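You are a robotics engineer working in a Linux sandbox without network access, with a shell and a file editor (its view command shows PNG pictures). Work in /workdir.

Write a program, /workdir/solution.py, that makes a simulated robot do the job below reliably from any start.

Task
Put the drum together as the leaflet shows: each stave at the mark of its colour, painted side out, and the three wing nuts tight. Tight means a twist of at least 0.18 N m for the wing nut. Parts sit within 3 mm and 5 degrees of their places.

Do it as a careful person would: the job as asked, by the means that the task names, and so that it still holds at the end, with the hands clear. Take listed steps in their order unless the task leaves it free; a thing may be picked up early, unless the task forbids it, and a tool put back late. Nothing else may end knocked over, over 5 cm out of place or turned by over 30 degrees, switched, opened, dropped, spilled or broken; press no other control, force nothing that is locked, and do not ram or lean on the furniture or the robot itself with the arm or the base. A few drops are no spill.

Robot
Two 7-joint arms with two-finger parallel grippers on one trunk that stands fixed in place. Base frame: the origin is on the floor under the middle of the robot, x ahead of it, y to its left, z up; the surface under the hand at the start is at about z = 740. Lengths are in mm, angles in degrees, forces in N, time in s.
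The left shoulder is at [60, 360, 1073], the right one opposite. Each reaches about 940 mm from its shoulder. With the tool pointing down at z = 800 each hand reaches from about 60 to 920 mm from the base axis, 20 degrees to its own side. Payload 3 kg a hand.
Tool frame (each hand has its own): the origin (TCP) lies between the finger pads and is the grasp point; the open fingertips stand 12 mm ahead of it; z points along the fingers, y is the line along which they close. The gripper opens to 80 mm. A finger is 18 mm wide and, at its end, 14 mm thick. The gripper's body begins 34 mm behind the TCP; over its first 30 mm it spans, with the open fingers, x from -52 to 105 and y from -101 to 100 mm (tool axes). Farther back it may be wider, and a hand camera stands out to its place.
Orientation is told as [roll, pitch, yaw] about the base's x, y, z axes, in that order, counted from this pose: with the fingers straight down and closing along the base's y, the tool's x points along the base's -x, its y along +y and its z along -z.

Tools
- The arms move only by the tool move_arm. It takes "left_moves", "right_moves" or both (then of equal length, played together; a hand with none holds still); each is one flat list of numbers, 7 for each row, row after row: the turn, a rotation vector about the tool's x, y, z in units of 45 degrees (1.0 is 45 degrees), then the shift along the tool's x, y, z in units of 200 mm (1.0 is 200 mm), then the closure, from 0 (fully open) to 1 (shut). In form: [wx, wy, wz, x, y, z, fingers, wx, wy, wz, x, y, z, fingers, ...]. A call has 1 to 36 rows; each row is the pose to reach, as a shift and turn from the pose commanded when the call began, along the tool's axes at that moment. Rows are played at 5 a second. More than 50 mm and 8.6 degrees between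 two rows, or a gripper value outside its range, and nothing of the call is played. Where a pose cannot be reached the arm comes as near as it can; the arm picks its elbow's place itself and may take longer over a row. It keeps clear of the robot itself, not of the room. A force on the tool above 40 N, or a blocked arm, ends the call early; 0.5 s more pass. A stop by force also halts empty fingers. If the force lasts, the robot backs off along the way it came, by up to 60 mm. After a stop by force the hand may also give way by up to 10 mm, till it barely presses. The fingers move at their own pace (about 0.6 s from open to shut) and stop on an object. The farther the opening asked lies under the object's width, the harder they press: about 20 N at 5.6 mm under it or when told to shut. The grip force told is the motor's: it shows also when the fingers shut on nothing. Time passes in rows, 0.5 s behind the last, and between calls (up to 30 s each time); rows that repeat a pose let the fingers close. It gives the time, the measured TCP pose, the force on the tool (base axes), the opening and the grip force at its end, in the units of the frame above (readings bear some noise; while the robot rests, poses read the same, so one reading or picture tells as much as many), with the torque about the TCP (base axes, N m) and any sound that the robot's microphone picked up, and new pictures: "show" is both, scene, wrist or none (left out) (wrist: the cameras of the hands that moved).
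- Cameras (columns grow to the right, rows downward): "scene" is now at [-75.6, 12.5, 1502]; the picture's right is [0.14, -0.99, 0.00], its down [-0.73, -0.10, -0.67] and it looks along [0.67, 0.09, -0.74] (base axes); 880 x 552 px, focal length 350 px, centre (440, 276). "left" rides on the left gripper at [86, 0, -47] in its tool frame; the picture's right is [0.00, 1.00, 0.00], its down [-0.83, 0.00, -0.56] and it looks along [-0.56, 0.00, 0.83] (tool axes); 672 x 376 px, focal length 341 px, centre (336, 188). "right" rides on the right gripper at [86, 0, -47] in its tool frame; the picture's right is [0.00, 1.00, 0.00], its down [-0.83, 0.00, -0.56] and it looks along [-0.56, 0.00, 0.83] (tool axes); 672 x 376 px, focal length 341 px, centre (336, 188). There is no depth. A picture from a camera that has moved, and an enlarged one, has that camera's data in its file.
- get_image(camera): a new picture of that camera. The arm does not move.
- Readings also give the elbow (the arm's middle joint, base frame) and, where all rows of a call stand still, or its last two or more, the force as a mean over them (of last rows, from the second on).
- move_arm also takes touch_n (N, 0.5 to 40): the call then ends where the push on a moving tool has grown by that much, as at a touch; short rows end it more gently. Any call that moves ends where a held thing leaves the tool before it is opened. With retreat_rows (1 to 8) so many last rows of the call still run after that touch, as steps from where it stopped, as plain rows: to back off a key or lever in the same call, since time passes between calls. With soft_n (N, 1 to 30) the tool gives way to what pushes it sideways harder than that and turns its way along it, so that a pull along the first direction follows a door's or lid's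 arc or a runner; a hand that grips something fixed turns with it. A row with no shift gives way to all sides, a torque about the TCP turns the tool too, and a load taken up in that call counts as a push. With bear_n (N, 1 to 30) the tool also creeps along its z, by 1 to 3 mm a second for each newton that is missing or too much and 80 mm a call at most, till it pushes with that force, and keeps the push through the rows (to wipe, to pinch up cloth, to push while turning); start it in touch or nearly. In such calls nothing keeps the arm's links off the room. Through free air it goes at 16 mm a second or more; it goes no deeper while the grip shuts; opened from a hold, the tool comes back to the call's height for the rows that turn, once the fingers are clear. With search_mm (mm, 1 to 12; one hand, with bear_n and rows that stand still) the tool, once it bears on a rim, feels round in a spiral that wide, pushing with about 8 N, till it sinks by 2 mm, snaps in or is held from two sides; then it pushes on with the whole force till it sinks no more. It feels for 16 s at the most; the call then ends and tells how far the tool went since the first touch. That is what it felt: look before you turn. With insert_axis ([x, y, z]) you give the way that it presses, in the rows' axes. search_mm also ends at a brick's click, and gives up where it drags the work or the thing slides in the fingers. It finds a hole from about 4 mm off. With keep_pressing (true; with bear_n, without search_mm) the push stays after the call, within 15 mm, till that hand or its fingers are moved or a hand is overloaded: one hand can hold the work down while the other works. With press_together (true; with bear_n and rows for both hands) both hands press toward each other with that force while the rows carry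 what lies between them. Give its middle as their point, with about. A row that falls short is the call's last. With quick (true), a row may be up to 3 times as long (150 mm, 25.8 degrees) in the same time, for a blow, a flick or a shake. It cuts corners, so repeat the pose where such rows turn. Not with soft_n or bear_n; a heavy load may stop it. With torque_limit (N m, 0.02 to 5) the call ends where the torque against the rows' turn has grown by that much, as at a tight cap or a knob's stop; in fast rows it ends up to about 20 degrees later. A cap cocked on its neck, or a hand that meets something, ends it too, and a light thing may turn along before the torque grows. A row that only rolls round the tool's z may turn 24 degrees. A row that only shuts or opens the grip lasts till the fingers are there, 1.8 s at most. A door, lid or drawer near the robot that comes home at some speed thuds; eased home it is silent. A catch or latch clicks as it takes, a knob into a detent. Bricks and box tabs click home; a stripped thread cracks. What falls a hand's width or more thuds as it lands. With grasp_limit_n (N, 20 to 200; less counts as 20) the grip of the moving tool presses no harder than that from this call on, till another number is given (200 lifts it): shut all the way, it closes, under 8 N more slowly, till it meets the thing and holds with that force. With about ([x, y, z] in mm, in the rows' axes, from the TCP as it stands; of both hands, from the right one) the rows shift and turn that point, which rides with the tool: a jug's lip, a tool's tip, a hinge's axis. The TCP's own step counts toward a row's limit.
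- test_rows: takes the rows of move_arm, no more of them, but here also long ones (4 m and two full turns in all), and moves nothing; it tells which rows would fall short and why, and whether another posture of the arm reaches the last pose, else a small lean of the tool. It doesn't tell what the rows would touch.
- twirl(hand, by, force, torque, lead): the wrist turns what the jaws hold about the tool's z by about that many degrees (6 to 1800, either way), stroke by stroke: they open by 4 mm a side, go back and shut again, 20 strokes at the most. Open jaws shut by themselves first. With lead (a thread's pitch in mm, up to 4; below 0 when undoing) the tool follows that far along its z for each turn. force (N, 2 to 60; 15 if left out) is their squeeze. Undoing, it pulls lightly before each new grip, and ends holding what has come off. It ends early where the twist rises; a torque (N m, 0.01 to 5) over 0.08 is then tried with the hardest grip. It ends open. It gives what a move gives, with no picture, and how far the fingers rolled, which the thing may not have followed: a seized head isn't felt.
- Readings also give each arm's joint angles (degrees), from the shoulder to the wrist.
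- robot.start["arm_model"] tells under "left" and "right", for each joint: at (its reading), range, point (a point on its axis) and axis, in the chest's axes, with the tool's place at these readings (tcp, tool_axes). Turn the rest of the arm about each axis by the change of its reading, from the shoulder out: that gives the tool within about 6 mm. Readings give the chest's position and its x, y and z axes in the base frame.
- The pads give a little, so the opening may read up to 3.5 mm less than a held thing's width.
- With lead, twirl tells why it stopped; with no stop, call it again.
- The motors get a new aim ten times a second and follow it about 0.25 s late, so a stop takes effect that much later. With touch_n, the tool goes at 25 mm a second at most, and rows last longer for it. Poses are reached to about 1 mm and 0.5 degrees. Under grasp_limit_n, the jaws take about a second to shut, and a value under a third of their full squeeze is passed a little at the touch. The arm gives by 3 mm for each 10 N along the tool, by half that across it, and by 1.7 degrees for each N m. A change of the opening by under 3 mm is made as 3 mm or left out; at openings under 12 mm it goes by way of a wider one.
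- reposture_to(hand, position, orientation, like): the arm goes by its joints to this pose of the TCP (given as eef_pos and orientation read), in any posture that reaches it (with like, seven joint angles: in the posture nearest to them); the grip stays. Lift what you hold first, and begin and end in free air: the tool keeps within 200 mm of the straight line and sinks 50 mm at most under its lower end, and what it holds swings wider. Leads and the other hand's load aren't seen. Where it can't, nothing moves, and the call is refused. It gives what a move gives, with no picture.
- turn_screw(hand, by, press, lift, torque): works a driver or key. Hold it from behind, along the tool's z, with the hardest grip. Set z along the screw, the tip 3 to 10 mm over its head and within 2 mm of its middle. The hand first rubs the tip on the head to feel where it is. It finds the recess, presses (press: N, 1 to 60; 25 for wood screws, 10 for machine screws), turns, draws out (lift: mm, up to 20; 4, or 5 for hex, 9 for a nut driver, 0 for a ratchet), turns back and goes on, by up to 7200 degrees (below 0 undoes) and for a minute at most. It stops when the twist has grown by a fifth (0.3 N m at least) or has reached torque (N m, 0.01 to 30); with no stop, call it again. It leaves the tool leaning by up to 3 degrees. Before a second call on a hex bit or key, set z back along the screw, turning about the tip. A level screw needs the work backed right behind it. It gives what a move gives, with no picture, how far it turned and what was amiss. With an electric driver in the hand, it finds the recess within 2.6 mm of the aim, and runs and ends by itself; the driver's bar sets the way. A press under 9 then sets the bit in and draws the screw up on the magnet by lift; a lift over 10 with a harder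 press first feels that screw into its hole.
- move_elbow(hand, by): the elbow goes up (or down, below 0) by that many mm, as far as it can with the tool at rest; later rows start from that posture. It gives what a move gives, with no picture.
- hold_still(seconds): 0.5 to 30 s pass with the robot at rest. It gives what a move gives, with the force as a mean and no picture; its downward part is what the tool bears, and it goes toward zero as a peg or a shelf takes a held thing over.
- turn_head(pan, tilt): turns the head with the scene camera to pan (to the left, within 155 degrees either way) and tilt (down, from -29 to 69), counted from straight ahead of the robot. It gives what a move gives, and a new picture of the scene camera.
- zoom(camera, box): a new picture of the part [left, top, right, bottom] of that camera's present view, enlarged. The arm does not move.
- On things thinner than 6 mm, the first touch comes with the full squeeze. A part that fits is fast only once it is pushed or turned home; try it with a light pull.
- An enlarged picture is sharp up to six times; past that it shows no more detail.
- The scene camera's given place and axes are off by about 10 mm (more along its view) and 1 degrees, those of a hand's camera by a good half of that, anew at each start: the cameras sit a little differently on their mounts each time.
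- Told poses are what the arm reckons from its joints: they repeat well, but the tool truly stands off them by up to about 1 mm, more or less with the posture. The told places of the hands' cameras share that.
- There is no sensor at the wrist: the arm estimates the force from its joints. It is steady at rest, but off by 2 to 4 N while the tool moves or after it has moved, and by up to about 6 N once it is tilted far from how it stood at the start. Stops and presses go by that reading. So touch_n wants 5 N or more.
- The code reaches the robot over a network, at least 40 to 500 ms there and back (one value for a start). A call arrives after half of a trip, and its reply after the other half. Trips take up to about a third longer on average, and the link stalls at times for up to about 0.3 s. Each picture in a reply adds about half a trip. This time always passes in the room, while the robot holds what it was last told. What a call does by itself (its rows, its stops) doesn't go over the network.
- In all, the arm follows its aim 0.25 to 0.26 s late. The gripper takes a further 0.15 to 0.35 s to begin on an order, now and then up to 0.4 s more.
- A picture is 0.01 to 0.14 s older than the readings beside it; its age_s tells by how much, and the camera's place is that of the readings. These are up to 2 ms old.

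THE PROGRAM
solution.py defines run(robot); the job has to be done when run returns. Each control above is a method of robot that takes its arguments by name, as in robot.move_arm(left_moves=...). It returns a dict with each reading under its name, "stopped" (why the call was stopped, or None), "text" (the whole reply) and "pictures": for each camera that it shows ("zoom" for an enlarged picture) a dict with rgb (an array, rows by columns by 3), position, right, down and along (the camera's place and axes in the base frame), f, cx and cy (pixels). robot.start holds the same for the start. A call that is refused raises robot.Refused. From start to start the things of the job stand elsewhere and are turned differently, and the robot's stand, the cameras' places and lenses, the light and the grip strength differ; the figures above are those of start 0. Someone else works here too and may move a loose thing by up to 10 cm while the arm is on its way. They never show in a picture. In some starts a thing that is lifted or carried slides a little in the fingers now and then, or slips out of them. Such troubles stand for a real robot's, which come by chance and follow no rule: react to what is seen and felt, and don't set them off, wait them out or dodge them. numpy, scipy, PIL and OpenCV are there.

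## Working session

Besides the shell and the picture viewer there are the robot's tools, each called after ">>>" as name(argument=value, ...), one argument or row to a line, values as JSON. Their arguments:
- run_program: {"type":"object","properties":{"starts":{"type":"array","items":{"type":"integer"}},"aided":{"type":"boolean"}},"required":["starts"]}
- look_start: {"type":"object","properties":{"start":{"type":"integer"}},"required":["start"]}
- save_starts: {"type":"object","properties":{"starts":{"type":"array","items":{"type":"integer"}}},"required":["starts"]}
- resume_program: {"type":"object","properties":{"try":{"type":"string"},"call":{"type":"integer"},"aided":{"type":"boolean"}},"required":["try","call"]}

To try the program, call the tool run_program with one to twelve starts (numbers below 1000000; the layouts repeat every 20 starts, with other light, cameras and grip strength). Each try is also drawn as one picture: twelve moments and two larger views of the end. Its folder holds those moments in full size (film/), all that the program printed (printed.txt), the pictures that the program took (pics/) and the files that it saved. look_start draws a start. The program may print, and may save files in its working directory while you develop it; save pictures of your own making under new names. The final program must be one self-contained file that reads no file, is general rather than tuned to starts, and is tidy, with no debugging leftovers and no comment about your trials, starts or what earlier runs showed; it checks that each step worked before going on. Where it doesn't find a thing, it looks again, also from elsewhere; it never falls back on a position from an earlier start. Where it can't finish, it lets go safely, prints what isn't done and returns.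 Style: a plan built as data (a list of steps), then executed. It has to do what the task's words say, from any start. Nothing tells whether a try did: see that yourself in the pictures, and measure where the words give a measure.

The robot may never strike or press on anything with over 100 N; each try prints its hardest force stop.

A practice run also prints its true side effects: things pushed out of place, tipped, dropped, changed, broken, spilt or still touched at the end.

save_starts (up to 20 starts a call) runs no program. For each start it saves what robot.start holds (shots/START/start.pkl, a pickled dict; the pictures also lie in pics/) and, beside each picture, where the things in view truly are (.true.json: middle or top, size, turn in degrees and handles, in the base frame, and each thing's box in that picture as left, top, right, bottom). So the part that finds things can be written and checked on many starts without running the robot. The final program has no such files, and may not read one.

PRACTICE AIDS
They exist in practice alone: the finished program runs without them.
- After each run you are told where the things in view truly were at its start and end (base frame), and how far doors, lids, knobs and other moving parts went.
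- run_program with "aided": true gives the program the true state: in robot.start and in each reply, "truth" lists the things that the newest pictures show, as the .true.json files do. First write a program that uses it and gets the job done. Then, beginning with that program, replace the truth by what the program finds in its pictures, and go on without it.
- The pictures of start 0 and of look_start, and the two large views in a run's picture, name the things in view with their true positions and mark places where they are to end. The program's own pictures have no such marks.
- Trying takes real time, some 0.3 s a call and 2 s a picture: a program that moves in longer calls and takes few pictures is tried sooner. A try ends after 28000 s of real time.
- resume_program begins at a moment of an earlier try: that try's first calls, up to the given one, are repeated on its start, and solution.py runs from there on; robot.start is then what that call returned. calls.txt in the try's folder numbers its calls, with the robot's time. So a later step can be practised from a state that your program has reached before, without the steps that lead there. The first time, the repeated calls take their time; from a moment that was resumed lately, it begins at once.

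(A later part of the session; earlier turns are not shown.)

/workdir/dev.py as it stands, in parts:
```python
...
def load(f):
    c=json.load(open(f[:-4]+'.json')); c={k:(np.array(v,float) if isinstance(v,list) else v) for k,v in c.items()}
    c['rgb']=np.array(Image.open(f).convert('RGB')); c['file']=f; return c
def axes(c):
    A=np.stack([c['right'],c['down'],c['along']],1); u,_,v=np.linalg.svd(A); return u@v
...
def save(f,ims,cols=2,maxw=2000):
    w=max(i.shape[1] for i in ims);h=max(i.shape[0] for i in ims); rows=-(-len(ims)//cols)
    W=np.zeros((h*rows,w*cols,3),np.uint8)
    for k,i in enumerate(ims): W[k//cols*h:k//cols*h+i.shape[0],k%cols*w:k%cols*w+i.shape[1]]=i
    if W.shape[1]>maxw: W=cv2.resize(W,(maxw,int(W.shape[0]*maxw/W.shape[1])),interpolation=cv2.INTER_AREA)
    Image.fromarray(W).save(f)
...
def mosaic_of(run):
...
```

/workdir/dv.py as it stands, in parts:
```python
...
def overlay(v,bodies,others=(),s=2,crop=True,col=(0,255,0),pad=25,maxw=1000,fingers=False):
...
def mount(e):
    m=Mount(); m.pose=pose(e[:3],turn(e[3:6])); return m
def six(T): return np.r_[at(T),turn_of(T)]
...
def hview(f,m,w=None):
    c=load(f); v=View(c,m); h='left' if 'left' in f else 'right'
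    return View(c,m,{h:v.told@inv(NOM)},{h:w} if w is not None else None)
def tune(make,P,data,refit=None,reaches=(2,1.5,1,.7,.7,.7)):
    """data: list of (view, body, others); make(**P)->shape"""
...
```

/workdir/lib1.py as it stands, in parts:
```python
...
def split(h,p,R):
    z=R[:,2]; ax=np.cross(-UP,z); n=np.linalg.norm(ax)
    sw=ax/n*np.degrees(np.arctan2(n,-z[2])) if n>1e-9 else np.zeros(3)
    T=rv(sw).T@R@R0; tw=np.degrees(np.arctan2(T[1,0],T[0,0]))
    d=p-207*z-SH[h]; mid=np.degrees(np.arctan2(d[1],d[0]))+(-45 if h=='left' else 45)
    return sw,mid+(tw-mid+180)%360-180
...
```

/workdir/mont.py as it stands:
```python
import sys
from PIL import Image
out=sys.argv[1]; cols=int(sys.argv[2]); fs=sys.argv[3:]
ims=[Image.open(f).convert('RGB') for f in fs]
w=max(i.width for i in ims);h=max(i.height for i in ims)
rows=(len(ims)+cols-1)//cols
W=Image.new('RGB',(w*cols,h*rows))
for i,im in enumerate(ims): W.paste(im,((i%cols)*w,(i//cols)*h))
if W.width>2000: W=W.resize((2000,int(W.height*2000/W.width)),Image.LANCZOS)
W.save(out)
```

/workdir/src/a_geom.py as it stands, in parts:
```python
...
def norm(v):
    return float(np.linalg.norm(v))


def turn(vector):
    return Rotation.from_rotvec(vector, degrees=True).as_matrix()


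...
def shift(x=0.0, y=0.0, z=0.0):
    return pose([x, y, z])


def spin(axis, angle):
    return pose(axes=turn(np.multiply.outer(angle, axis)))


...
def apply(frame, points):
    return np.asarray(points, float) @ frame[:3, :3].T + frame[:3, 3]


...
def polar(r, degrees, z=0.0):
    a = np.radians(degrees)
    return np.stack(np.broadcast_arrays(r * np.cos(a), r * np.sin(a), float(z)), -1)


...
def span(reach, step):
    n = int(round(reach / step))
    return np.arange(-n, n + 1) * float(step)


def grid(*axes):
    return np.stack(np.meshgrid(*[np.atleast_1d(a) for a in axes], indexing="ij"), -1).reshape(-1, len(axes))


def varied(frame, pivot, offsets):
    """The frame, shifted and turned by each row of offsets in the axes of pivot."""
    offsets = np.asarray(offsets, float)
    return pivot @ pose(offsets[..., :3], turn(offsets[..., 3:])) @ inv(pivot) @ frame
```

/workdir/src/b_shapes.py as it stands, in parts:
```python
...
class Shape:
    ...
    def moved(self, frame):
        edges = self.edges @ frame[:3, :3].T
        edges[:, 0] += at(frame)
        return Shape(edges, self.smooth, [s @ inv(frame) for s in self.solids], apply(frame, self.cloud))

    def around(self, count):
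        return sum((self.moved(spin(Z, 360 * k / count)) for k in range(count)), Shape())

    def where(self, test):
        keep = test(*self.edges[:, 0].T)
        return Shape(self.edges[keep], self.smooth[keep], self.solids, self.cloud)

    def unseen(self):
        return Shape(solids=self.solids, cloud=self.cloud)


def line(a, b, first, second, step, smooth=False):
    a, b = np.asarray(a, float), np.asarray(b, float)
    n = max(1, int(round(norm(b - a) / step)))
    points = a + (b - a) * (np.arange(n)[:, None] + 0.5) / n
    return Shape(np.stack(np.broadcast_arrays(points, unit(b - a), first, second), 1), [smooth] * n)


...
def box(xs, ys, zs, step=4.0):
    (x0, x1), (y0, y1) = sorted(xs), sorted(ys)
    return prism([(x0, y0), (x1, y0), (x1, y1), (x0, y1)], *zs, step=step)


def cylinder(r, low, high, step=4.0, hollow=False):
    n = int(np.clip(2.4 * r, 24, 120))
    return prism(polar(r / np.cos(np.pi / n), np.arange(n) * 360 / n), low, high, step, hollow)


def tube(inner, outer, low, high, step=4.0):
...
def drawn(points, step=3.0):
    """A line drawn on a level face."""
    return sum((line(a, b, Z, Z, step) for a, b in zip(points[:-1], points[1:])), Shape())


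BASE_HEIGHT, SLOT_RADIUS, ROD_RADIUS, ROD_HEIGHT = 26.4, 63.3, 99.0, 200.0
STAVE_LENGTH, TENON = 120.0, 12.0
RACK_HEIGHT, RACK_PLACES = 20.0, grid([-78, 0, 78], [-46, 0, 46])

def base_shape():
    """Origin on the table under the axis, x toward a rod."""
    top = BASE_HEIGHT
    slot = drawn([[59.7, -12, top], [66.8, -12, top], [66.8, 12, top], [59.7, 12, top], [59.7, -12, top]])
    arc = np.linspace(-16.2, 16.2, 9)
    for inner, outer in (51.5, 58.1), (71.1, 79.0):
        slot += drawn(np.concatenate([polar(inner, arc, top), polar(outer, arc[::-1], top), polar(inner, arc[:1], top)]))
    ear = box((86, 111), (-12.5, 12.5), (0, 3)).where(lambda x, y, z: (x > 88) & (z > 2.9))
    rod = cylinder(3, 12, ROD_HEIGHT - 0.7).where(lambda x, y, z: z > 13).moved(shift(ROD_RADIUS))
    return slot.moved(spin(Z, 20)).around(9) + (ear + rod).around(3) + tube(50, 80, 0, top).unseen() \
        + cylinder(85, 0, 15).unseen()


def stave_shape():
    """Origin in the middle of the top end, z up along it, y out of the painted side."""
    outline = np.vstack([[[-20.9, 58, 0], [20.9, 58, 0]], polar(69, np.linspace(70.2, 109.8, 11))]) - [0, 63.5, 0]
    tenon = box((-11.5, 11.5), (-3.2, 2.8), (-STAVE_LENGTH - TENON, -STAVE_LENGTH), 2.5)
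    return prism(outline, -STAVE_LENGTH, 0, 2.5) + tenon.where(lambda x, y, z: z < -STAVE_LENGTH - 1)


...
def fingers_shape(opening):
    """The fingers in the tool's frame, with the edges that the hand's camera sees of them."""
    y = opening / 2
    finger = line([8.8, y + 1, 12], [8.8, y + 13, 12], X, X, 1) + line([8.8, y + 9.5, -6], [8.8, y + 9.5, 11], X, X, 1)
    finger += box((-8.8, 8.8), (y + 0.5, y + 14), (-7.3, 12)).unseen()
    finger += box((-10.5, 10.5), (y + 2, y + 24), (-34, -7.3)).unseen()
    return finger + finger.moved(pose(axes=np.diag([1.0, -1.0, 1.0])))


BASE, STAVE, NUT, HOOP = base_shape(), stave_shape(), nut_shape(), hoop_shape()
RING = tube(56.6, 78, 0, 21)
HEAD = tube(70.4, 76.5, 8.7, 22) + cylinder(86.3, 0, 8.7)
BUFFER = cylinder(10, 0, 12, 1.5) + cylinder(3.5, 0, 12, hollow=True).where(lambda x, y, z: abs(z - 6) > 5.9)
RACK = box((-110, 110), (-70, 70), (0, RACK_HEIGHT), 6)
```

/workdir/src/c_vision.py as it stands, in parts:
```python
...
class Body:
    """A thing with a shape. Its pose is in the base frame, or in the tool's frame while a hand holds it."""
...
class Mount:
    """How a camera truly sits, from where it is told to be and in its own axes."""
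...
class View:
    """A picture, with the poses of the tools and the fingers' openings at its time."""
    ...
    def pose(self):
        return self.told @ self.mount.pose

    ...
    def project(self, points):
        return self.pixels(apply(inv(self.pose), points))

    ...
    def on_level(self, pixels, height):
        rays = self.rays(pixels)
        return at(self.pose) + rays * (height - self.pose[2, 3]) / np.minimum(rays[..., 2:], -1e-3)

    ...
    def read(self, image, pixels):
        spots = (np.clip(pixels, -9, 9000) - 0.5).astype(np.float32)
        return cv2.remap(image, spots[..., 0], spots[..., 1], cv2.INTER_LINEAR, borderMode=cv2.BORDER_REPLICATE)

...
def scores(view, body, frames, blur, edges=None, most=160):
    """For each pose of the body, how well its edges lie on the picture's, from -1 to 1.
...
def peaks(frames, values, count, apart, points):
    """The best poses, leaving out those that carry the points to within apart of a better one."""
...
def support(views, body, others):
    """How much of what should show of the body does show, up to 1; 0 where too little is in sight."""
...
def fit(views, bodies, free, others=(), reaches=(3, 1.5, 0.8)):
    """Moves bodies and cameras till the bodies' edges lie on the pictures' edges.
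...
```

View /workdir/v/a.png

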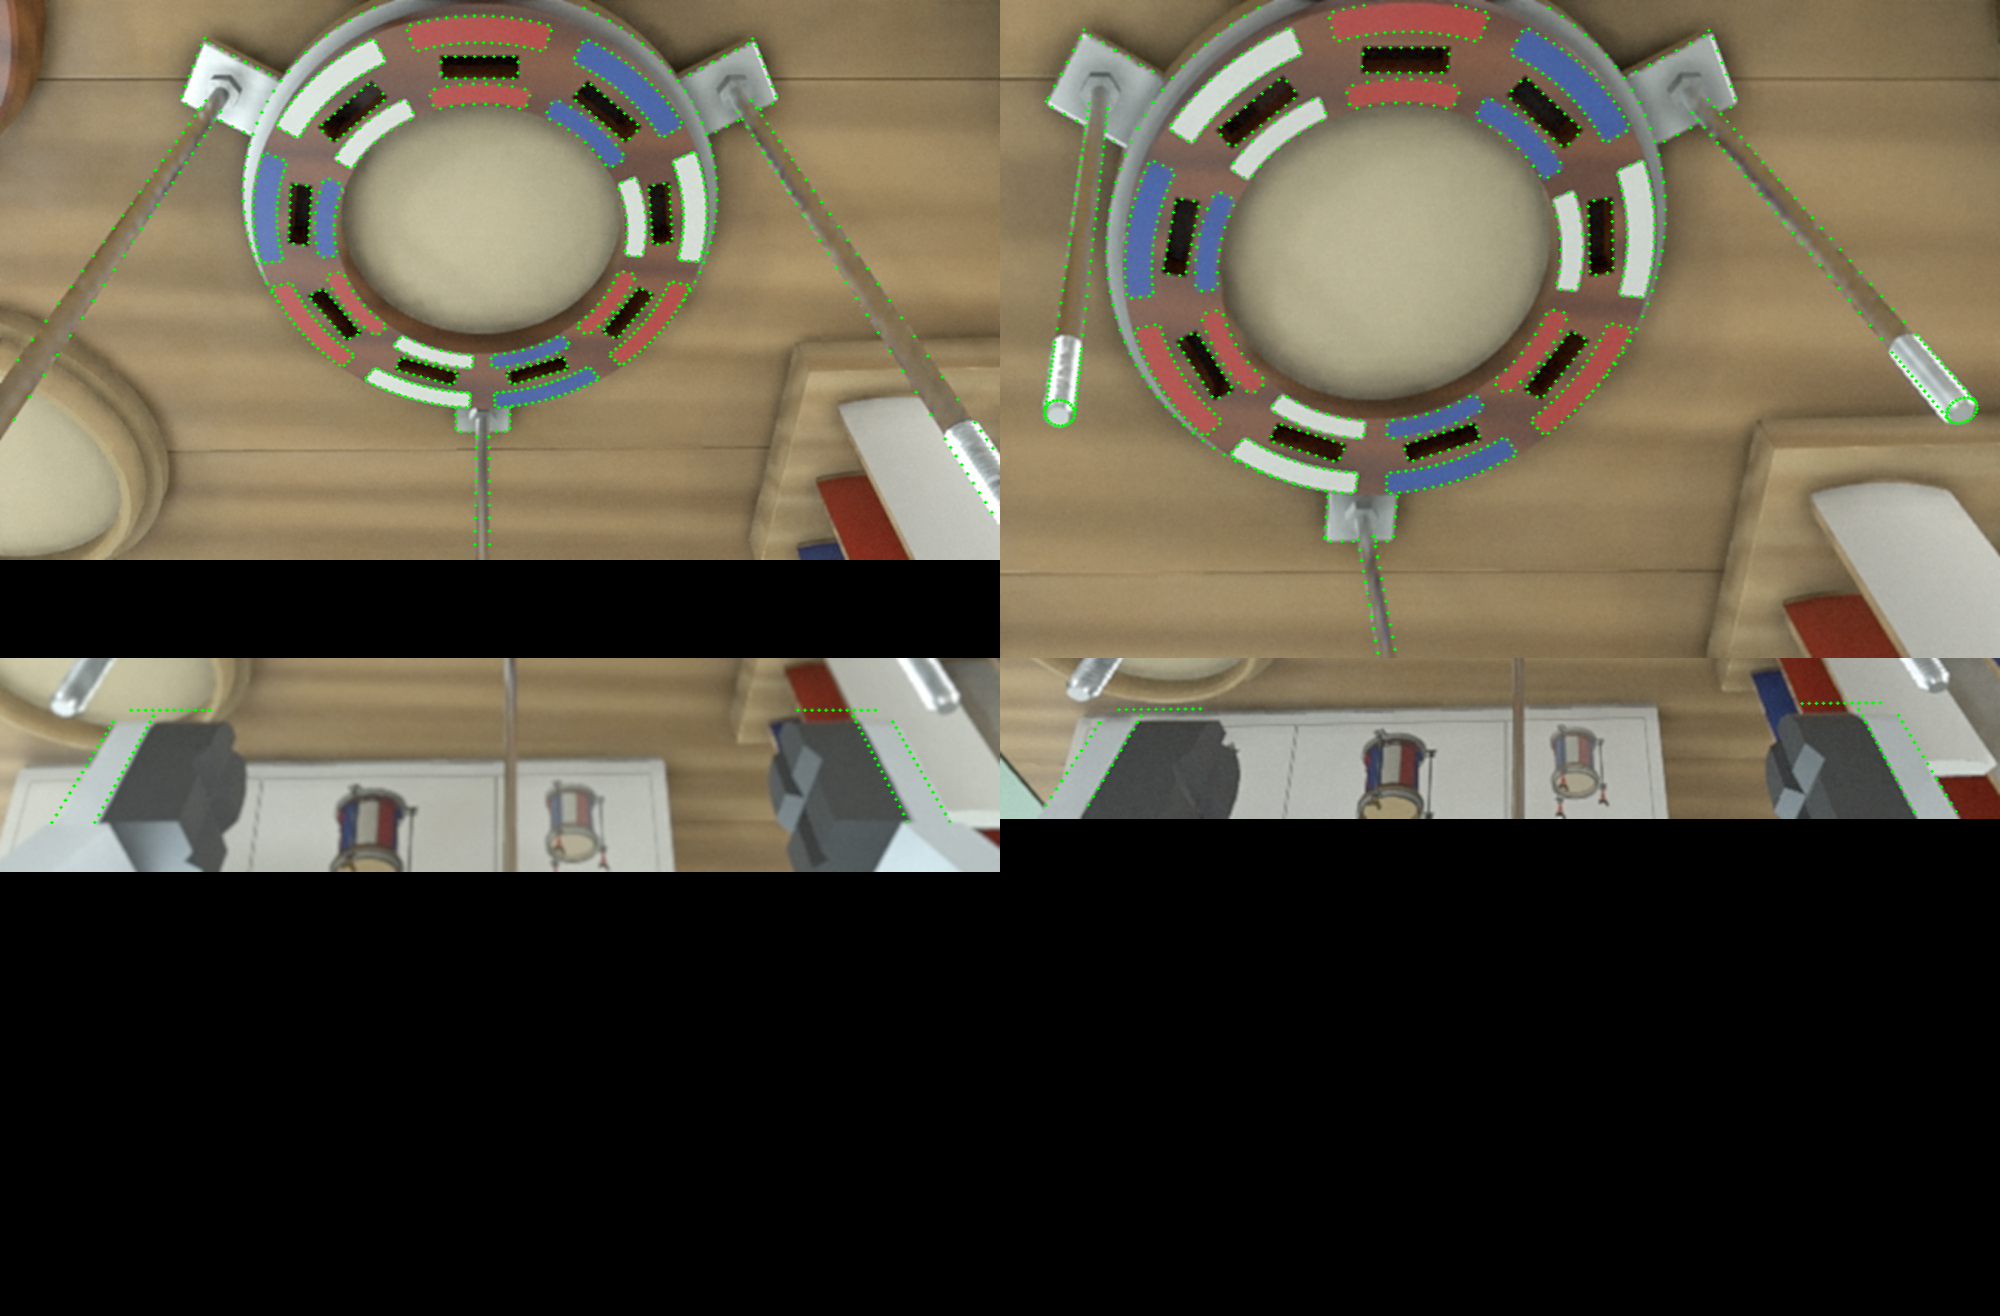

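```bash
cd /workdir && python - <<'EOF'
s=open('src/b_shapes.py').read()
a=s.index('    slot = drawn([[59.7'); b=s.index('def stave_shape')
s=s[:a]+'''    slot = drawn([[59.9, -12, top], [66.8, -12, top], [66.8, 12, top], [59.9, 12, top], [59.9, -12, top]])
    arc = np.linspace(-16.2, 16.2, 9)
    for inner, outer in (51.5, 58.2), (71.1, 79.2):
        slot += drawn(np.concatenate([polar(inner, arc, top), polar(outer, arc[::-1], top), polar(inner, arc[:1], top)]))
    ear = box((86, 110.8), (-12, 12), (4, 7.8), 2.5).where(lambda x, y, z: (x > 88) & (z > 7.7))
    rod = cylinder(2.7, 12, 170).where(lambda x, y, z: abs(z - 92) < 77) + THREAD.moved(shift(z=ROD_HEIGHT))
    body = cylinder(85, 0, 16).where(lambda x, y, z: z > 15.9) + tube(50, 80, 0, top).unseen()
    return slot.moved(spin(Z, 20)).around(9) + (ear + rod.moved(shift(ROD_RADIUS))).around(3) + body


'''+s[b:]
s=s.replace("26.4, 63.3, 99.0, 200.0","26.4, 63.35, 99.0, 200.0").replace("RACK_HEIGHT, RACK_PLACES","THREAD = cylinder(3, -30, -0.9, 1.2).where(lambda x, y, z: z > -29.9)\nRACK_HEIGHT, RACK_PLACES")
open('src/b_shapes.py','w').write(s)
EOF
cat > t1.py <<'EOF'
from dv import *
he=np.load('he1.npy'); M={'right':mount(he[:6]),'left':mount(he[6:12])}
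fs=sorted(glob.glob('runs/009_start0/pics/*_right.png'))[1:9]+sorted(glob.glob('runs/009_start0/pics/*_left.png'))[1:9]
V=[hview(f,M['left' if 'left' in f else 'right'],80) for f in fs]
def mf(x,y1,y2,tip,sl):
    y=40
    f=line([x, y + 1, tip], [x, y + 13, tip], X, X, 1) + line([x, y + y1+sl, -6], [x, y + y1, 8], X, X, 1)+line([x, y + y2+sl, -6], [x, y + y2, 7], X, X, 1)
    return f + f.moved(pose(axes=np.diag([1.0, -1.0, 1.0])))
ims=[]
for h in HANDS:
    D=[(v,Body('f',None,np.eye(4),h),[]) for v in V if h in v.tools]
    for v,_,_ in D: v.fingers=[]
    tune(lambda **k:mf(x=8.8,**k),dict(y1=9.5,y2=14,tip=9.3,sl=0),D,reaches=(1,1,.7,.7,.5,.5))
    ims+=[overlay(D[0][0],[D[0][1]])]
# leaflet corners from left views
for f in sorted(glob.glob('runs/008_start0/pics/*_left.png'))+sorted(glob.glob('runs/007_start0/pics/*_right.png')): 
    c=load(f); print(f[-18:],c['position'],c['along'].round(2))
save('v/a.png',ims,2)
c=load('runs/015_start1/pics/004_scene.png'); print(c['f'])
save('v/b.png',[cv2.resize(c['rgb'][40:340,170:670],None,fx=4,fy=4,interpolation=cv2.INTER_CUBIC)],1)
EOF
python t1.py
```

```text
{'y1': 9.0, 'y2': 13.97, 'tip': 9.59, 'sl': 0.05}
last [-0.03 -0.13 -0.   -0.05]
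{'y1': 9.09, 'y2': 14.11, 'tip': 9.82, 'sl': 0.07}
last [-0. -0.  0.  0.]
/pics/104_left.png [ 475.6    7.  1018.4] [ 0.56  0.   -0.83]
/pics/108_left.png [ 595.6  -79.8 1052.7] [ 0.16  0.29 -0.94]
/pics/113_left.png [ 595.3   90.6 1052.8] [ 0.16 -0.28 -0.95]
/pics/117_left.png [ 705.4  111.8 1043.4] [-0.2  -0.35 -0.91]
/pics/122_left.png [ 742.1    5.8 1052.5] [-0.33  0.   -0.94]
/pics/127_left.png [ 757.   367.6 1045.6] [-0.   -0.56 -0.83]
/pics/131_left.png [ 645.2  256.2 1044.8] [ 0.56 -0.   -0.83]
/pics/136_left.png [ 692.   256.  1068.6] [ 0.33 -0.   -0.94]
/pics/141_left.png [398.8 267.2 965.2] [ 0.56  0.   -0.83]
/pics/144_left.png [ 526.6  267.9 1009.3] [ 0.07 -0.   -1.  ]
/pics/148_left.png [545. 478. 903.] [-0.   -0.81 -0.59]
pics/000_right.png [ 564.1 -182.8 1108.4] [ 0.56  0.   -0.83]
pics/005_right.png [ 475.3    4.6 1018.9] [ 0.56  0.   -0.83]
pics/009_right.png [ 594.6  -81.  1053.5] [ 0.16  0.29 -0.94]
pics/014_right.png [ 704.8 -101.1 1044.1] [-0.2   0.35 -0.91]
pics/019_right.png [ 741.6    3.8 1053.8] [-0.33  0.   -0.94]
pics/025_right.png [ 594.5   89.6 1053.8] [ 0.17 -0.28 -0.94]
pics/034_right.png [ 397.6 -213.6  957.4] [ 0.56  0.   -0.83]
pics/039_right.png [ 520.3 -213.8  999.5] [ 0.07 -0.   -1.  ]
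pics/044_right.png [ 537.7 -416.1  896.5] [-0.    0.81 -0.58]
pics/049_right.png [ 613.1 -229.6  957.1] [ 0.56  0.   -0.83]
pics/054_right.png [ 671.9 -229.8  986.3] [ 0.33 -0.   -0.94]
pics/059_right.png [ 754.1 -432.3  897. ] [-0.    0.81 -0.59]
pics/065_right.png [389.3 -98.3 870.5] [ 0.56  0.   -0.83]
440.5
```

View /workdir/v/b.png

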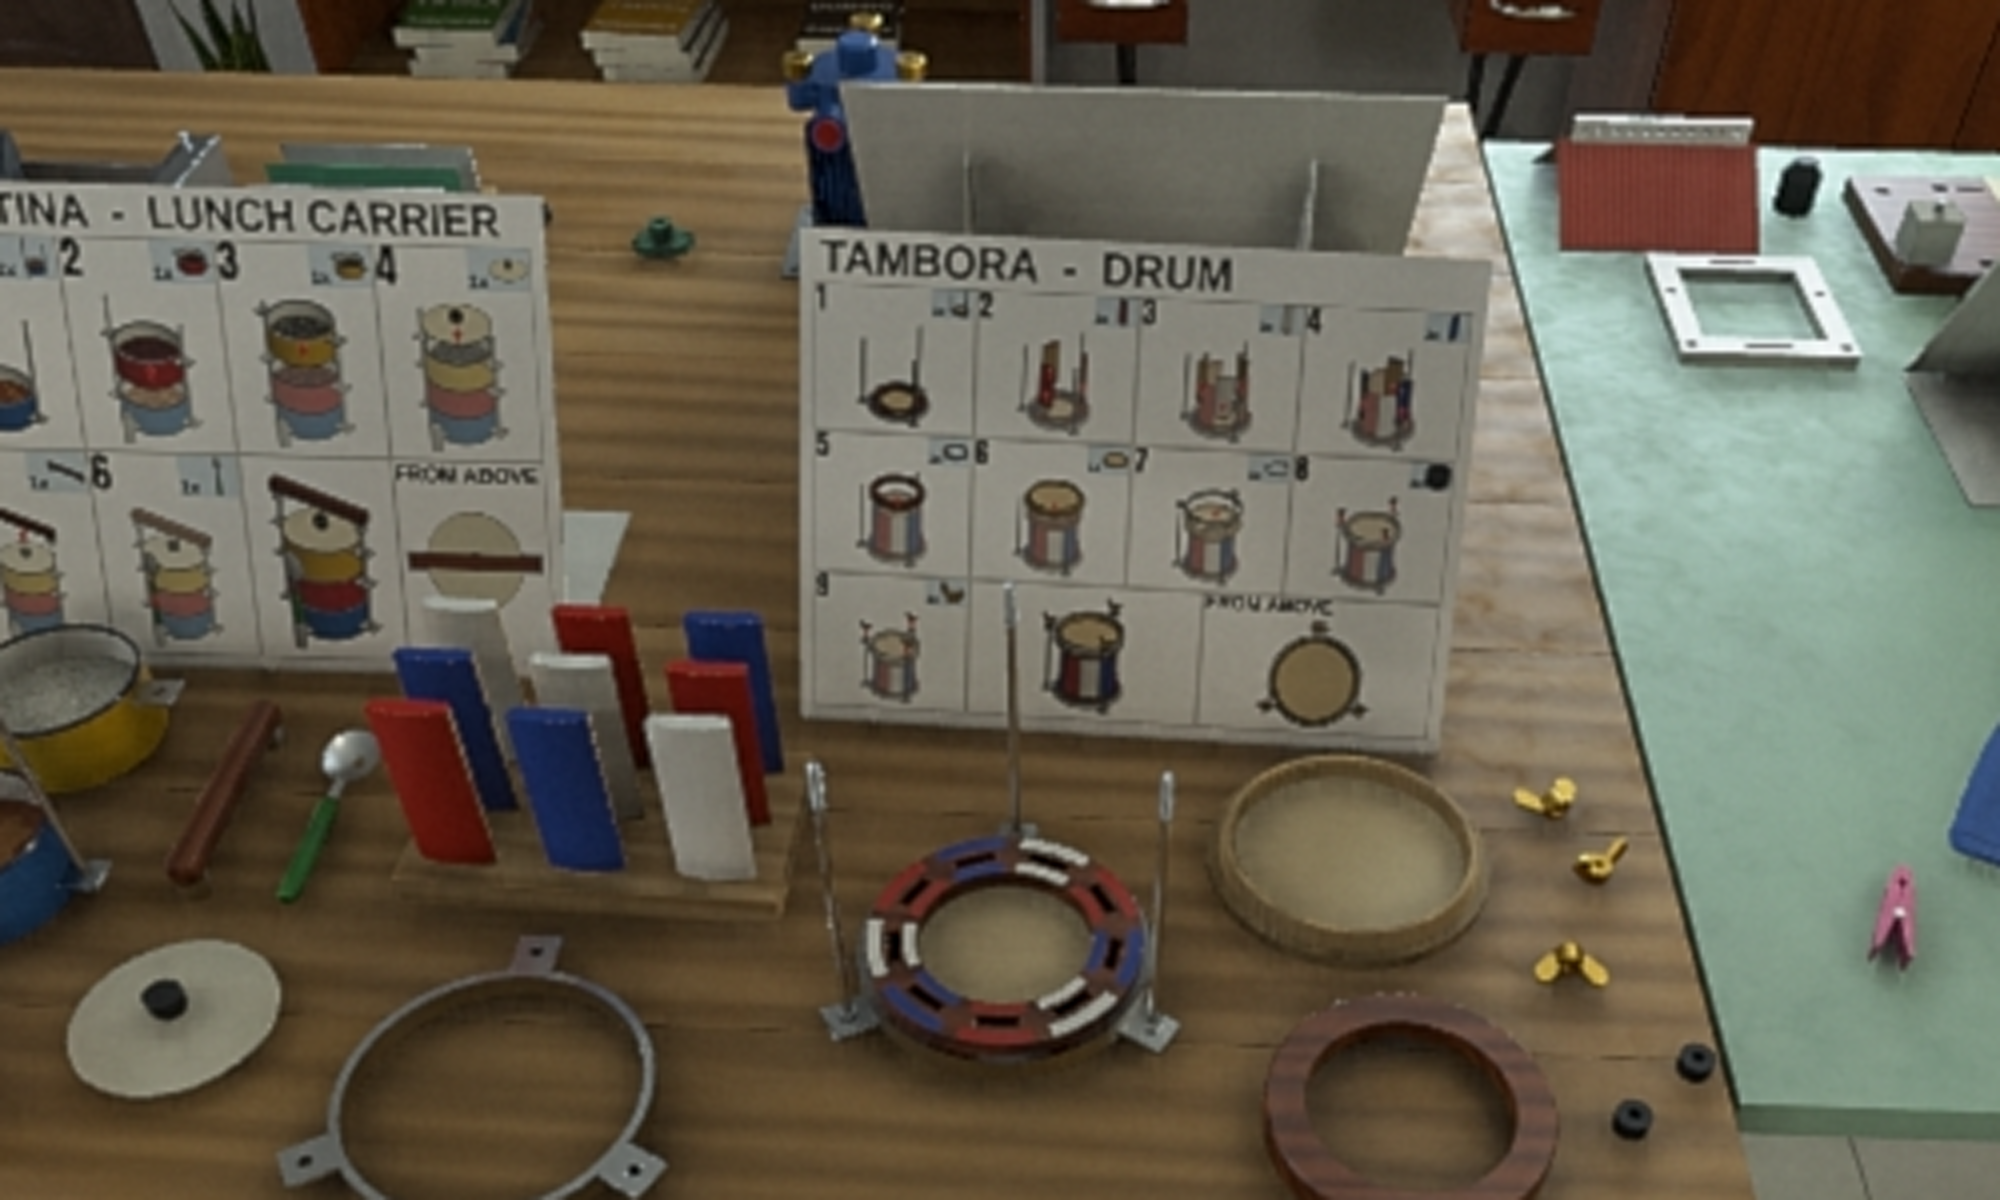

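```bash
cd /workdir && sed -i 's/finger = line(\[8.8, y + 1, 12\], \[8.8, y + 13, 12\], X, X, 1) + line(\[8.8, y + 9.5, -6\], \[8.8, y + 9.5, 11\], X, X, 1)/finger = line([8.8, y + 1, 9.7], [8.8, y + 13, 9.7], X, X, 1)\n    finger += line([8.8, y + 9.05, -6], [8.8, y + 9.05, 8.5], X, X, 0.7) + line([8.8, y + 14.05, -6], [8.8, y + 14.05, 7], X, X, 1)/; s/(y + 0.5, y + 14), (-7.3, 12)/(y + 0.5, y + 14), (-7.3, 9.7)/' src/b_shapes.py && cat > t1.py <<'EOF'
from dv import *
from scipy.optimize import least_squares
v=View(load('runs/015_start1/pics/004_scene.png'),Mount())
def px(a): return np.array(a)/4+[170,40]
def leaf(x):
    F=pose([x[0],x[1],742],turn([0,0,x[2]])@turn([0,x[3],0])); return apply(F,[[0,x[4]/2,x[5]],[0,-x[4]/2,x[5]],[0,-x[4]/2,0],[0,x[4]/2,0]])
U=px([(800,228),(1492,262),(1440,750),(800,715)])
s=least_squares(lambda x:(v.project(leaf(x))-U).ravel(),[800,0,0,25,340,260]); print(s.x,s.fun)
full=load('runs/015_start1/pics/004_scene.png')['rgb']
print(v.on_level(px([(395,875),(785,893),(812,760),(400,655),(150,655)]),760))
ims=[]
for r in ['015_start1','015_start4','016_start7','016_start11']:
    c=load(f'runs/{r}/pics/004_scene.png'); ims.append(c['rgb'][:400]); print(c['f'])
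save('v/a.png',ims,2)
he=np.load('he1.npy'); M={'right':mount(he[:6]),'left':mount(he[6:12])}
V=[hview(f'runs/008_start0/pics/{k}_left.png',M['left'],80) for k in (127,131,136)]
T=[t for t in json.load(open('start0/pics/000_scene.true.json'))['things']] if os.path.exists('start0/pics/000_scene.true.json') else json.load(open('shots/0/pics/000_scene.true.json'))['things']
st=[t for t in T if 'stave' in t['name']]; print(st[0])
B=[Body('stave',STAVE,pose([757,255,880],turn([0,0,1]))@pose([p[1],p[0],0],turn([0,0,90]))) for p in RACK_PLACES]
rack=Body('rack',RACK,pose([757,255,740],turn([0,0,91])))
for b in B: fit(V,[b],{b:(pose(at(b.pose)),[2,2,.5,1,1,2])},B+[rack]); print(six(b.pose),round(support(V,b,B+[rack]),2))
save('v/b.png',[overlay(v,B+[rack]) for v in V],3)
EOF
python t1.py; python mont.py v/c.png 1 v/a.png v/b.png
```

```text
[797.35   9.24  -3.18  31.1  417.78 296.39] [ 0.01  0.56  0.07 -0.54 -0.07  0.37 -0.01 -0.39]
[[635.41 430.14 760.  ]
 [628.68 198.96 760.  ]
 [743.93 198.93 760.  ]
 [838.08 487.07 760.  ]
 [832.39 653.32 760.  ]]
440.5
368.0
400.6
448.6
{'name': 'red stave', 'centre': [709.0, 332.0, 814.0], 'size': [47.0, 11.0, 132.0], 'yaw': -89.0, 'tilt': 0, 'foot_top_z': [748.0, 880.0], 'box': [367, 208, 387, 242]}
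[713.03 177.33 880.68  -0.02   0.25  90.7 ] 0.69
[758.72 178.59 880.22  -0.73   0.16  91.38] 0.65
[804.54 179.53 880.33  -0.81   0.06  92.25] 0.63
[711.15 255.19 880.88   0.25   0.06  91.09] 0.64
[756.85 256.36 880.87   0.22   0.16  90.99] 0.72
[802.58 257.31 880.1   -0.02   0.04  91.86] 0.67
[709.05 333.07 880.91   0.16   0.12  91.63] 0.66
[754.81 334.23 880.09   0.24  -0.51  91.11] 0.71
[800.86 335.12 880.33   0.35   0.21  91.46] 0.64
```

View /workdir/v/c.png

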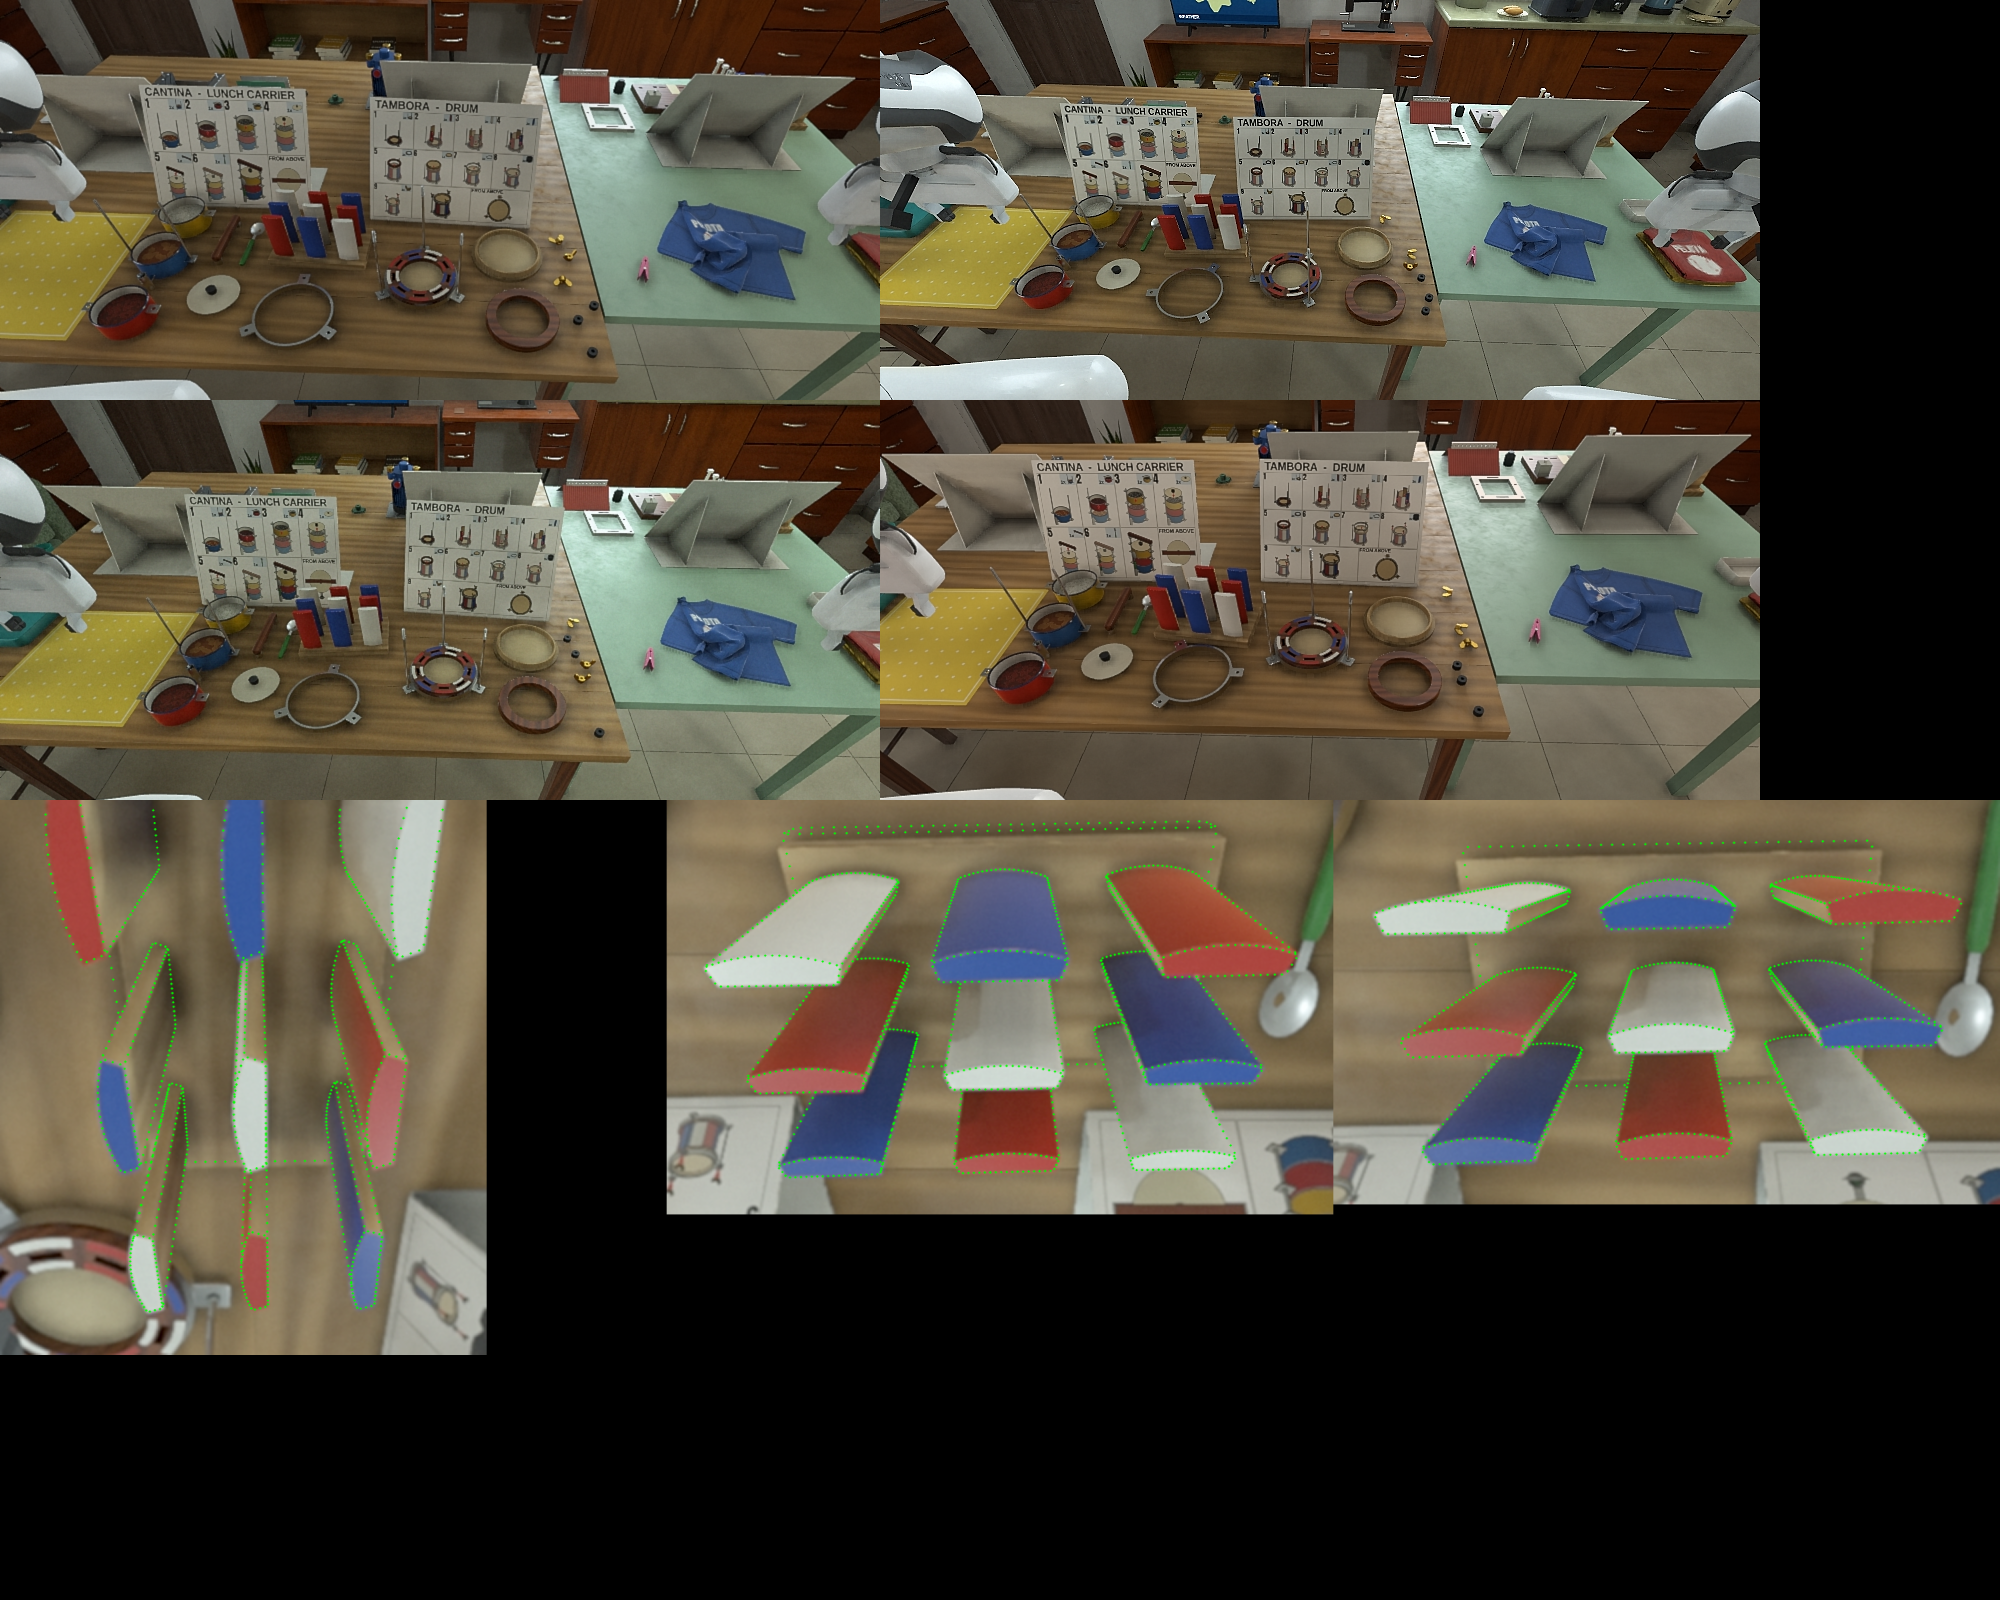

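```bash
cd /workdir && python - <<'EOF'
s=open('src/b_shapes.py').read()
s=s.replace("RACK = box((-110, 110), (-70, 70), (0, RACK_HEIGHT), 6)\n","""RACK = box((-115, 115), (-62, 62), (0, RACK_HEIGHT), 6)
FULL_RACK = sum((STAVE.moved(shift(*p, RACK_HEIGHT + STAVE_LENGTH)) for p in RACK_PLACES), RACK.unseen())
LEAFLET = box((0, 2), (-210, 210), (0, 297), 12).where(lambda x, y, z: x < 0.1).moved(shift(z=2) @ spin(Y, 30))
LEAFLET.cloud = apply(spin(Y, 30), grid(0, span(210, 15), np.arange(0, 301, 15)))
""")
open('src/b_shapes.py','w').write(s)
s=open('src/c_vision.py').read()
s+='''def resting(shape, axes, floor):
    """The pose over the origin in which the shape, turned like this, touches the floor."""
    middle = axes @ shape.cloud.mean(0)
    return pose([-middle[0], -middle[1], floor - (shape.cloud @ axes[2]).min()], axes)


def spread_out(rests, places, yaws):
    """Each of the poses in rests, turned about the upright by each yaw and moved to each place."""
    turned = (spin(Z, np.asarray(yaws, float))[:, None] @ np.reshape(rests, (1, -1, 4, 4))).reshape(-1, 4, 4)
    return (pose(np.column_stack([places[:, :2], np.zeros(len(places))]))[:, None] @ turned).reshape(-1, 4, 4)


def middle_of(body, frame=None):
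    return apply(body.pose if frame is None else frame, body.shape.cloud.mean(0))


def sharpen(views, body, spread, others, reaches=(3, 1.5, 0.8)):
    """Fits one body about its middle and tells how well it then shows."""
    fit(views, [body], {body: (pose(middle_of(body)), spread)}, others, reaches)
    return support(views, body, others)


def hunt(views, body, frames, step, turns, spread, others, count=4):
    """Tries the poses, which lie a step apart, refines the best and returns (support, pose), best first."""
    corners = body.shape.cloud.mean(0) + np.diag(np.ptp(body.shape.cloud, axis=0)) / 2
    corners = corners if len(turns) > 1 else corners[2:]
    around = grid(span(step, step / 3), span(step, step / 3), 0, 0, 0, turns)
    found, before = [], body.pose
    for frame in peaks(frames, sum(scores(v, body, frames, 0.55 * step) for v in views), count, 2.5 * step, corners):
        near = varied(frame, pose(middle_of(body, frame)), around)
        body.pose = near[sum(scores(v, body, near, step / 4, most=300) for v in views).argmax()]
        found.append((sharpen(views, body, spread, others, (step / 2, step / 4, 0.8)), body.pose))
    body.pose = before
    return sorted(found, key=lambda f: -f[0])


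'''
open('src/c_vision.py','w').write(s)
EOF
cat >> dv.py <<'EOF'
RUNS=sorted(glob.glob('/workdir/runs/015_start*')+glob.glob('/workdir/runs/016_start*'),key=lambda r:int(r.split('start')[1]))
def truths(s):
    T={}
    for f in glob.glob(f'/workdir/shots/{s%20}/pics/*.true.json'):
        for t in json.load(open(f))['things']: T[(t['name'],tuple(t['centre']))]=t
    return list(T.values())
EOF
cat > t2.py <<'EOF'
from dv import *
out={}
for r in RUNS:
    s=int(r.split('start')[1]); T=truths(s); t0=time.time()
    v=View(mosaic_of(r),Mount()); wide=View(load(r+'/pics/004_scene.png'),v.mount)
    places=grid(np.arange(330,950,5.),np.arange(-450,620,5.))
    sp=[5,5,5,.5,.5,5]; o=f'{s}:'; B=[]
    for kind,shape,yaws,turns,pl,step in [('base',BASE,[0,20],span(60,2.5),places,5),('ring',RING,[0],[0],places,5),('head',HEAD,[0],[0],places,5),('hoop',HOOP,[0],span(60,2.5),places,5),('rack',FULL_RACK,90+span(30,6),span(4,1),grid(np.arange(500,950,7.),np.arange(-300,620,7.)),7)]:
        b=Body(kind,shape,np.eye(4))
        pl=pl[[all(norm(p-at(x.pose)[:2])>120 for x in B) for p in pl]] if B else pl
        F=hunt([v],b,spread_out(shift(z=740),pl,yaws),step,turns,sp,B)
        b.pose=F[0][1]; B.append(b)
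        tr=np.mean([t['centre'] for t in T if {'rack':'stave'}.get(kind,kind) in t['name']],0)
        o+=f" {kind} {F[0][0]:.2f}/{max([f[0] for f in F if norm(at(f[1])-at(b.pose))>20]+[0]):.2f} e{(at(b.pose)-tr)[:2].round()}"
    b=Body('leaflet',LEAFLET,np.eye(4))
    F=hunt([wide],b,spread_out(shift(z=740),grid(np.arange(600,1100,12.),np.arange(-400,900,12.)),span(20,4)),12,span(3,1),[10,10,5,.5,1,5],B,8)
    o+=' leaf '+' '.join(f"{f[0]:.2f}{at(f[1])[:2].round()}" for f in F[:4])
    print(o,round(time.time()-t0),flush=True)
    out[s]=[(x.kind,x.pose) for x in B]
pickle.dump(out,open('coarse.pkl','wb'))
EOF
python t2.py
```

```text
1: base 0.70/0.20 e[ 5. 15.] ring 0.33/0.26 e[195.  32.] head 0.34/0.20 e[-192.  485.] hoop 0.17/0.15 e[ 383. -190.] rack 0.67/0.47 e[22. 15.] leaf 0.72[798.  11.] 0.72[798.  10.] 0.65[858. 592.] 0.47[784. -99.] 4
2: base 0.74/0.19 e[-26.  13.] ring 0.71/0.32 e[-7. 11.] head 0.57/0.29 e[-10.  15.] hoop 0.77/0.12 e[-27.   6.] rack 0.70/0.40 e[-16.  14.] leaf 0.57[838. -22.] 0.57[879. 554.] 0.56[877. 409.] 0.45[850. -24.] 4
3: base 0.45/0.21 e[-30.  18.] ring 0.47/0.41 e[-15.  19.] head 0.53/0.39 e[-27.  24.] hoop 0.51/0.32 e[-29.   9.] rack 0.65/0.49 e[-16.  19.] leaf 0.74[838. 538.] 0.61[840. -32.] 0.58[839. 392.] 0.55[847. 389.] 4
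4: base 0.21/0.00 e[ 134. -204.] ring 0.72/0.37 e[14. 13.] head 0.37/0.31 e[-181.  481.] hoop 0.39/0.17 e[  88. -257.] rack 0.71/0.50 e[15. 12.] leaf 0.60[875.  92.] 0.59[871.  90.] 0.54[933. 644.] 0.50[926. 524.] 4
5: base 0.74/0.18 e[-29.  -7.] ring 0.38/0.36 e[-24.  -3.] head 0.47/0.36 e[-40.  -1.] hoop 0.47/0.17 e[-25. -14.] rack 0.70/0.48 e[-12.  -9.] leaf 0.75[852. 507.] 0.63[854. -22.] 0.49[868. 105.] 0.43[1018.   -8.] 4
6: base 0.69/0.21 e[-4.  4.] ring 0.66/0.46 e[13.  4.] head 0.56/0.00 e[21.  4.] hoop 0.77/0.16 e[-0. -2.] rack 0.63/0.42 e[17.  7.] leaf 0.52[885. 165.] 0.52[885. 165.] 0.51[886. 699.] 0.50[875. 707.] 5
7: base 0.73/0.19 e[-30.   8.] ring 0.52/0.45 e[-8.  6.] head 0.53/0.00 e[-10.   7.] hoop 0.77/0.26 e[-30.   9.] rack 0.70/0.47 e[-17.   8.] leaf 0.52[865. -65.] 0.51[914. 565.] 0.49[914. 568.] 0.48[915. 548.] 4
8: base 0.43/0.19 e[-29.   3.] ring 0.56/0.40 e[-18.   6.] head 0.53/0.39 e[-35.   9.] hoop 0.57/0.34 e[-21.  -4.] rack 0.65/0.44 e[-6.  3.] leaf 0.73[852. 517.] 0.73[851. 517.] 0.59[808. -16.] 0.58[851. 411.] 4Traceback (most recent call last):
  File "/workdir/t2.py", line 5, in <module>
    v=View(mosaic_of(r),Mount()); wide=View(load(r+'/pics/004_scene.png'),v.mount)
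                                            ~~~~^^^^^^^^^^^^^^^^^^^^^^^^^
  File "/workdir/dev.py", line 7, in load
    c=json.load(open(f[:-4]+'.json')); c={k:(np.array(v,float) if isinstance(v,list) else v) for k,v in c.items()}
                ~~~~^^^^^^^^^^^^^^^^
FileNotFoundError: [Errno 2] No such file or directory: '/workdir/runs/016_start9/pics/004_scene.json'
```

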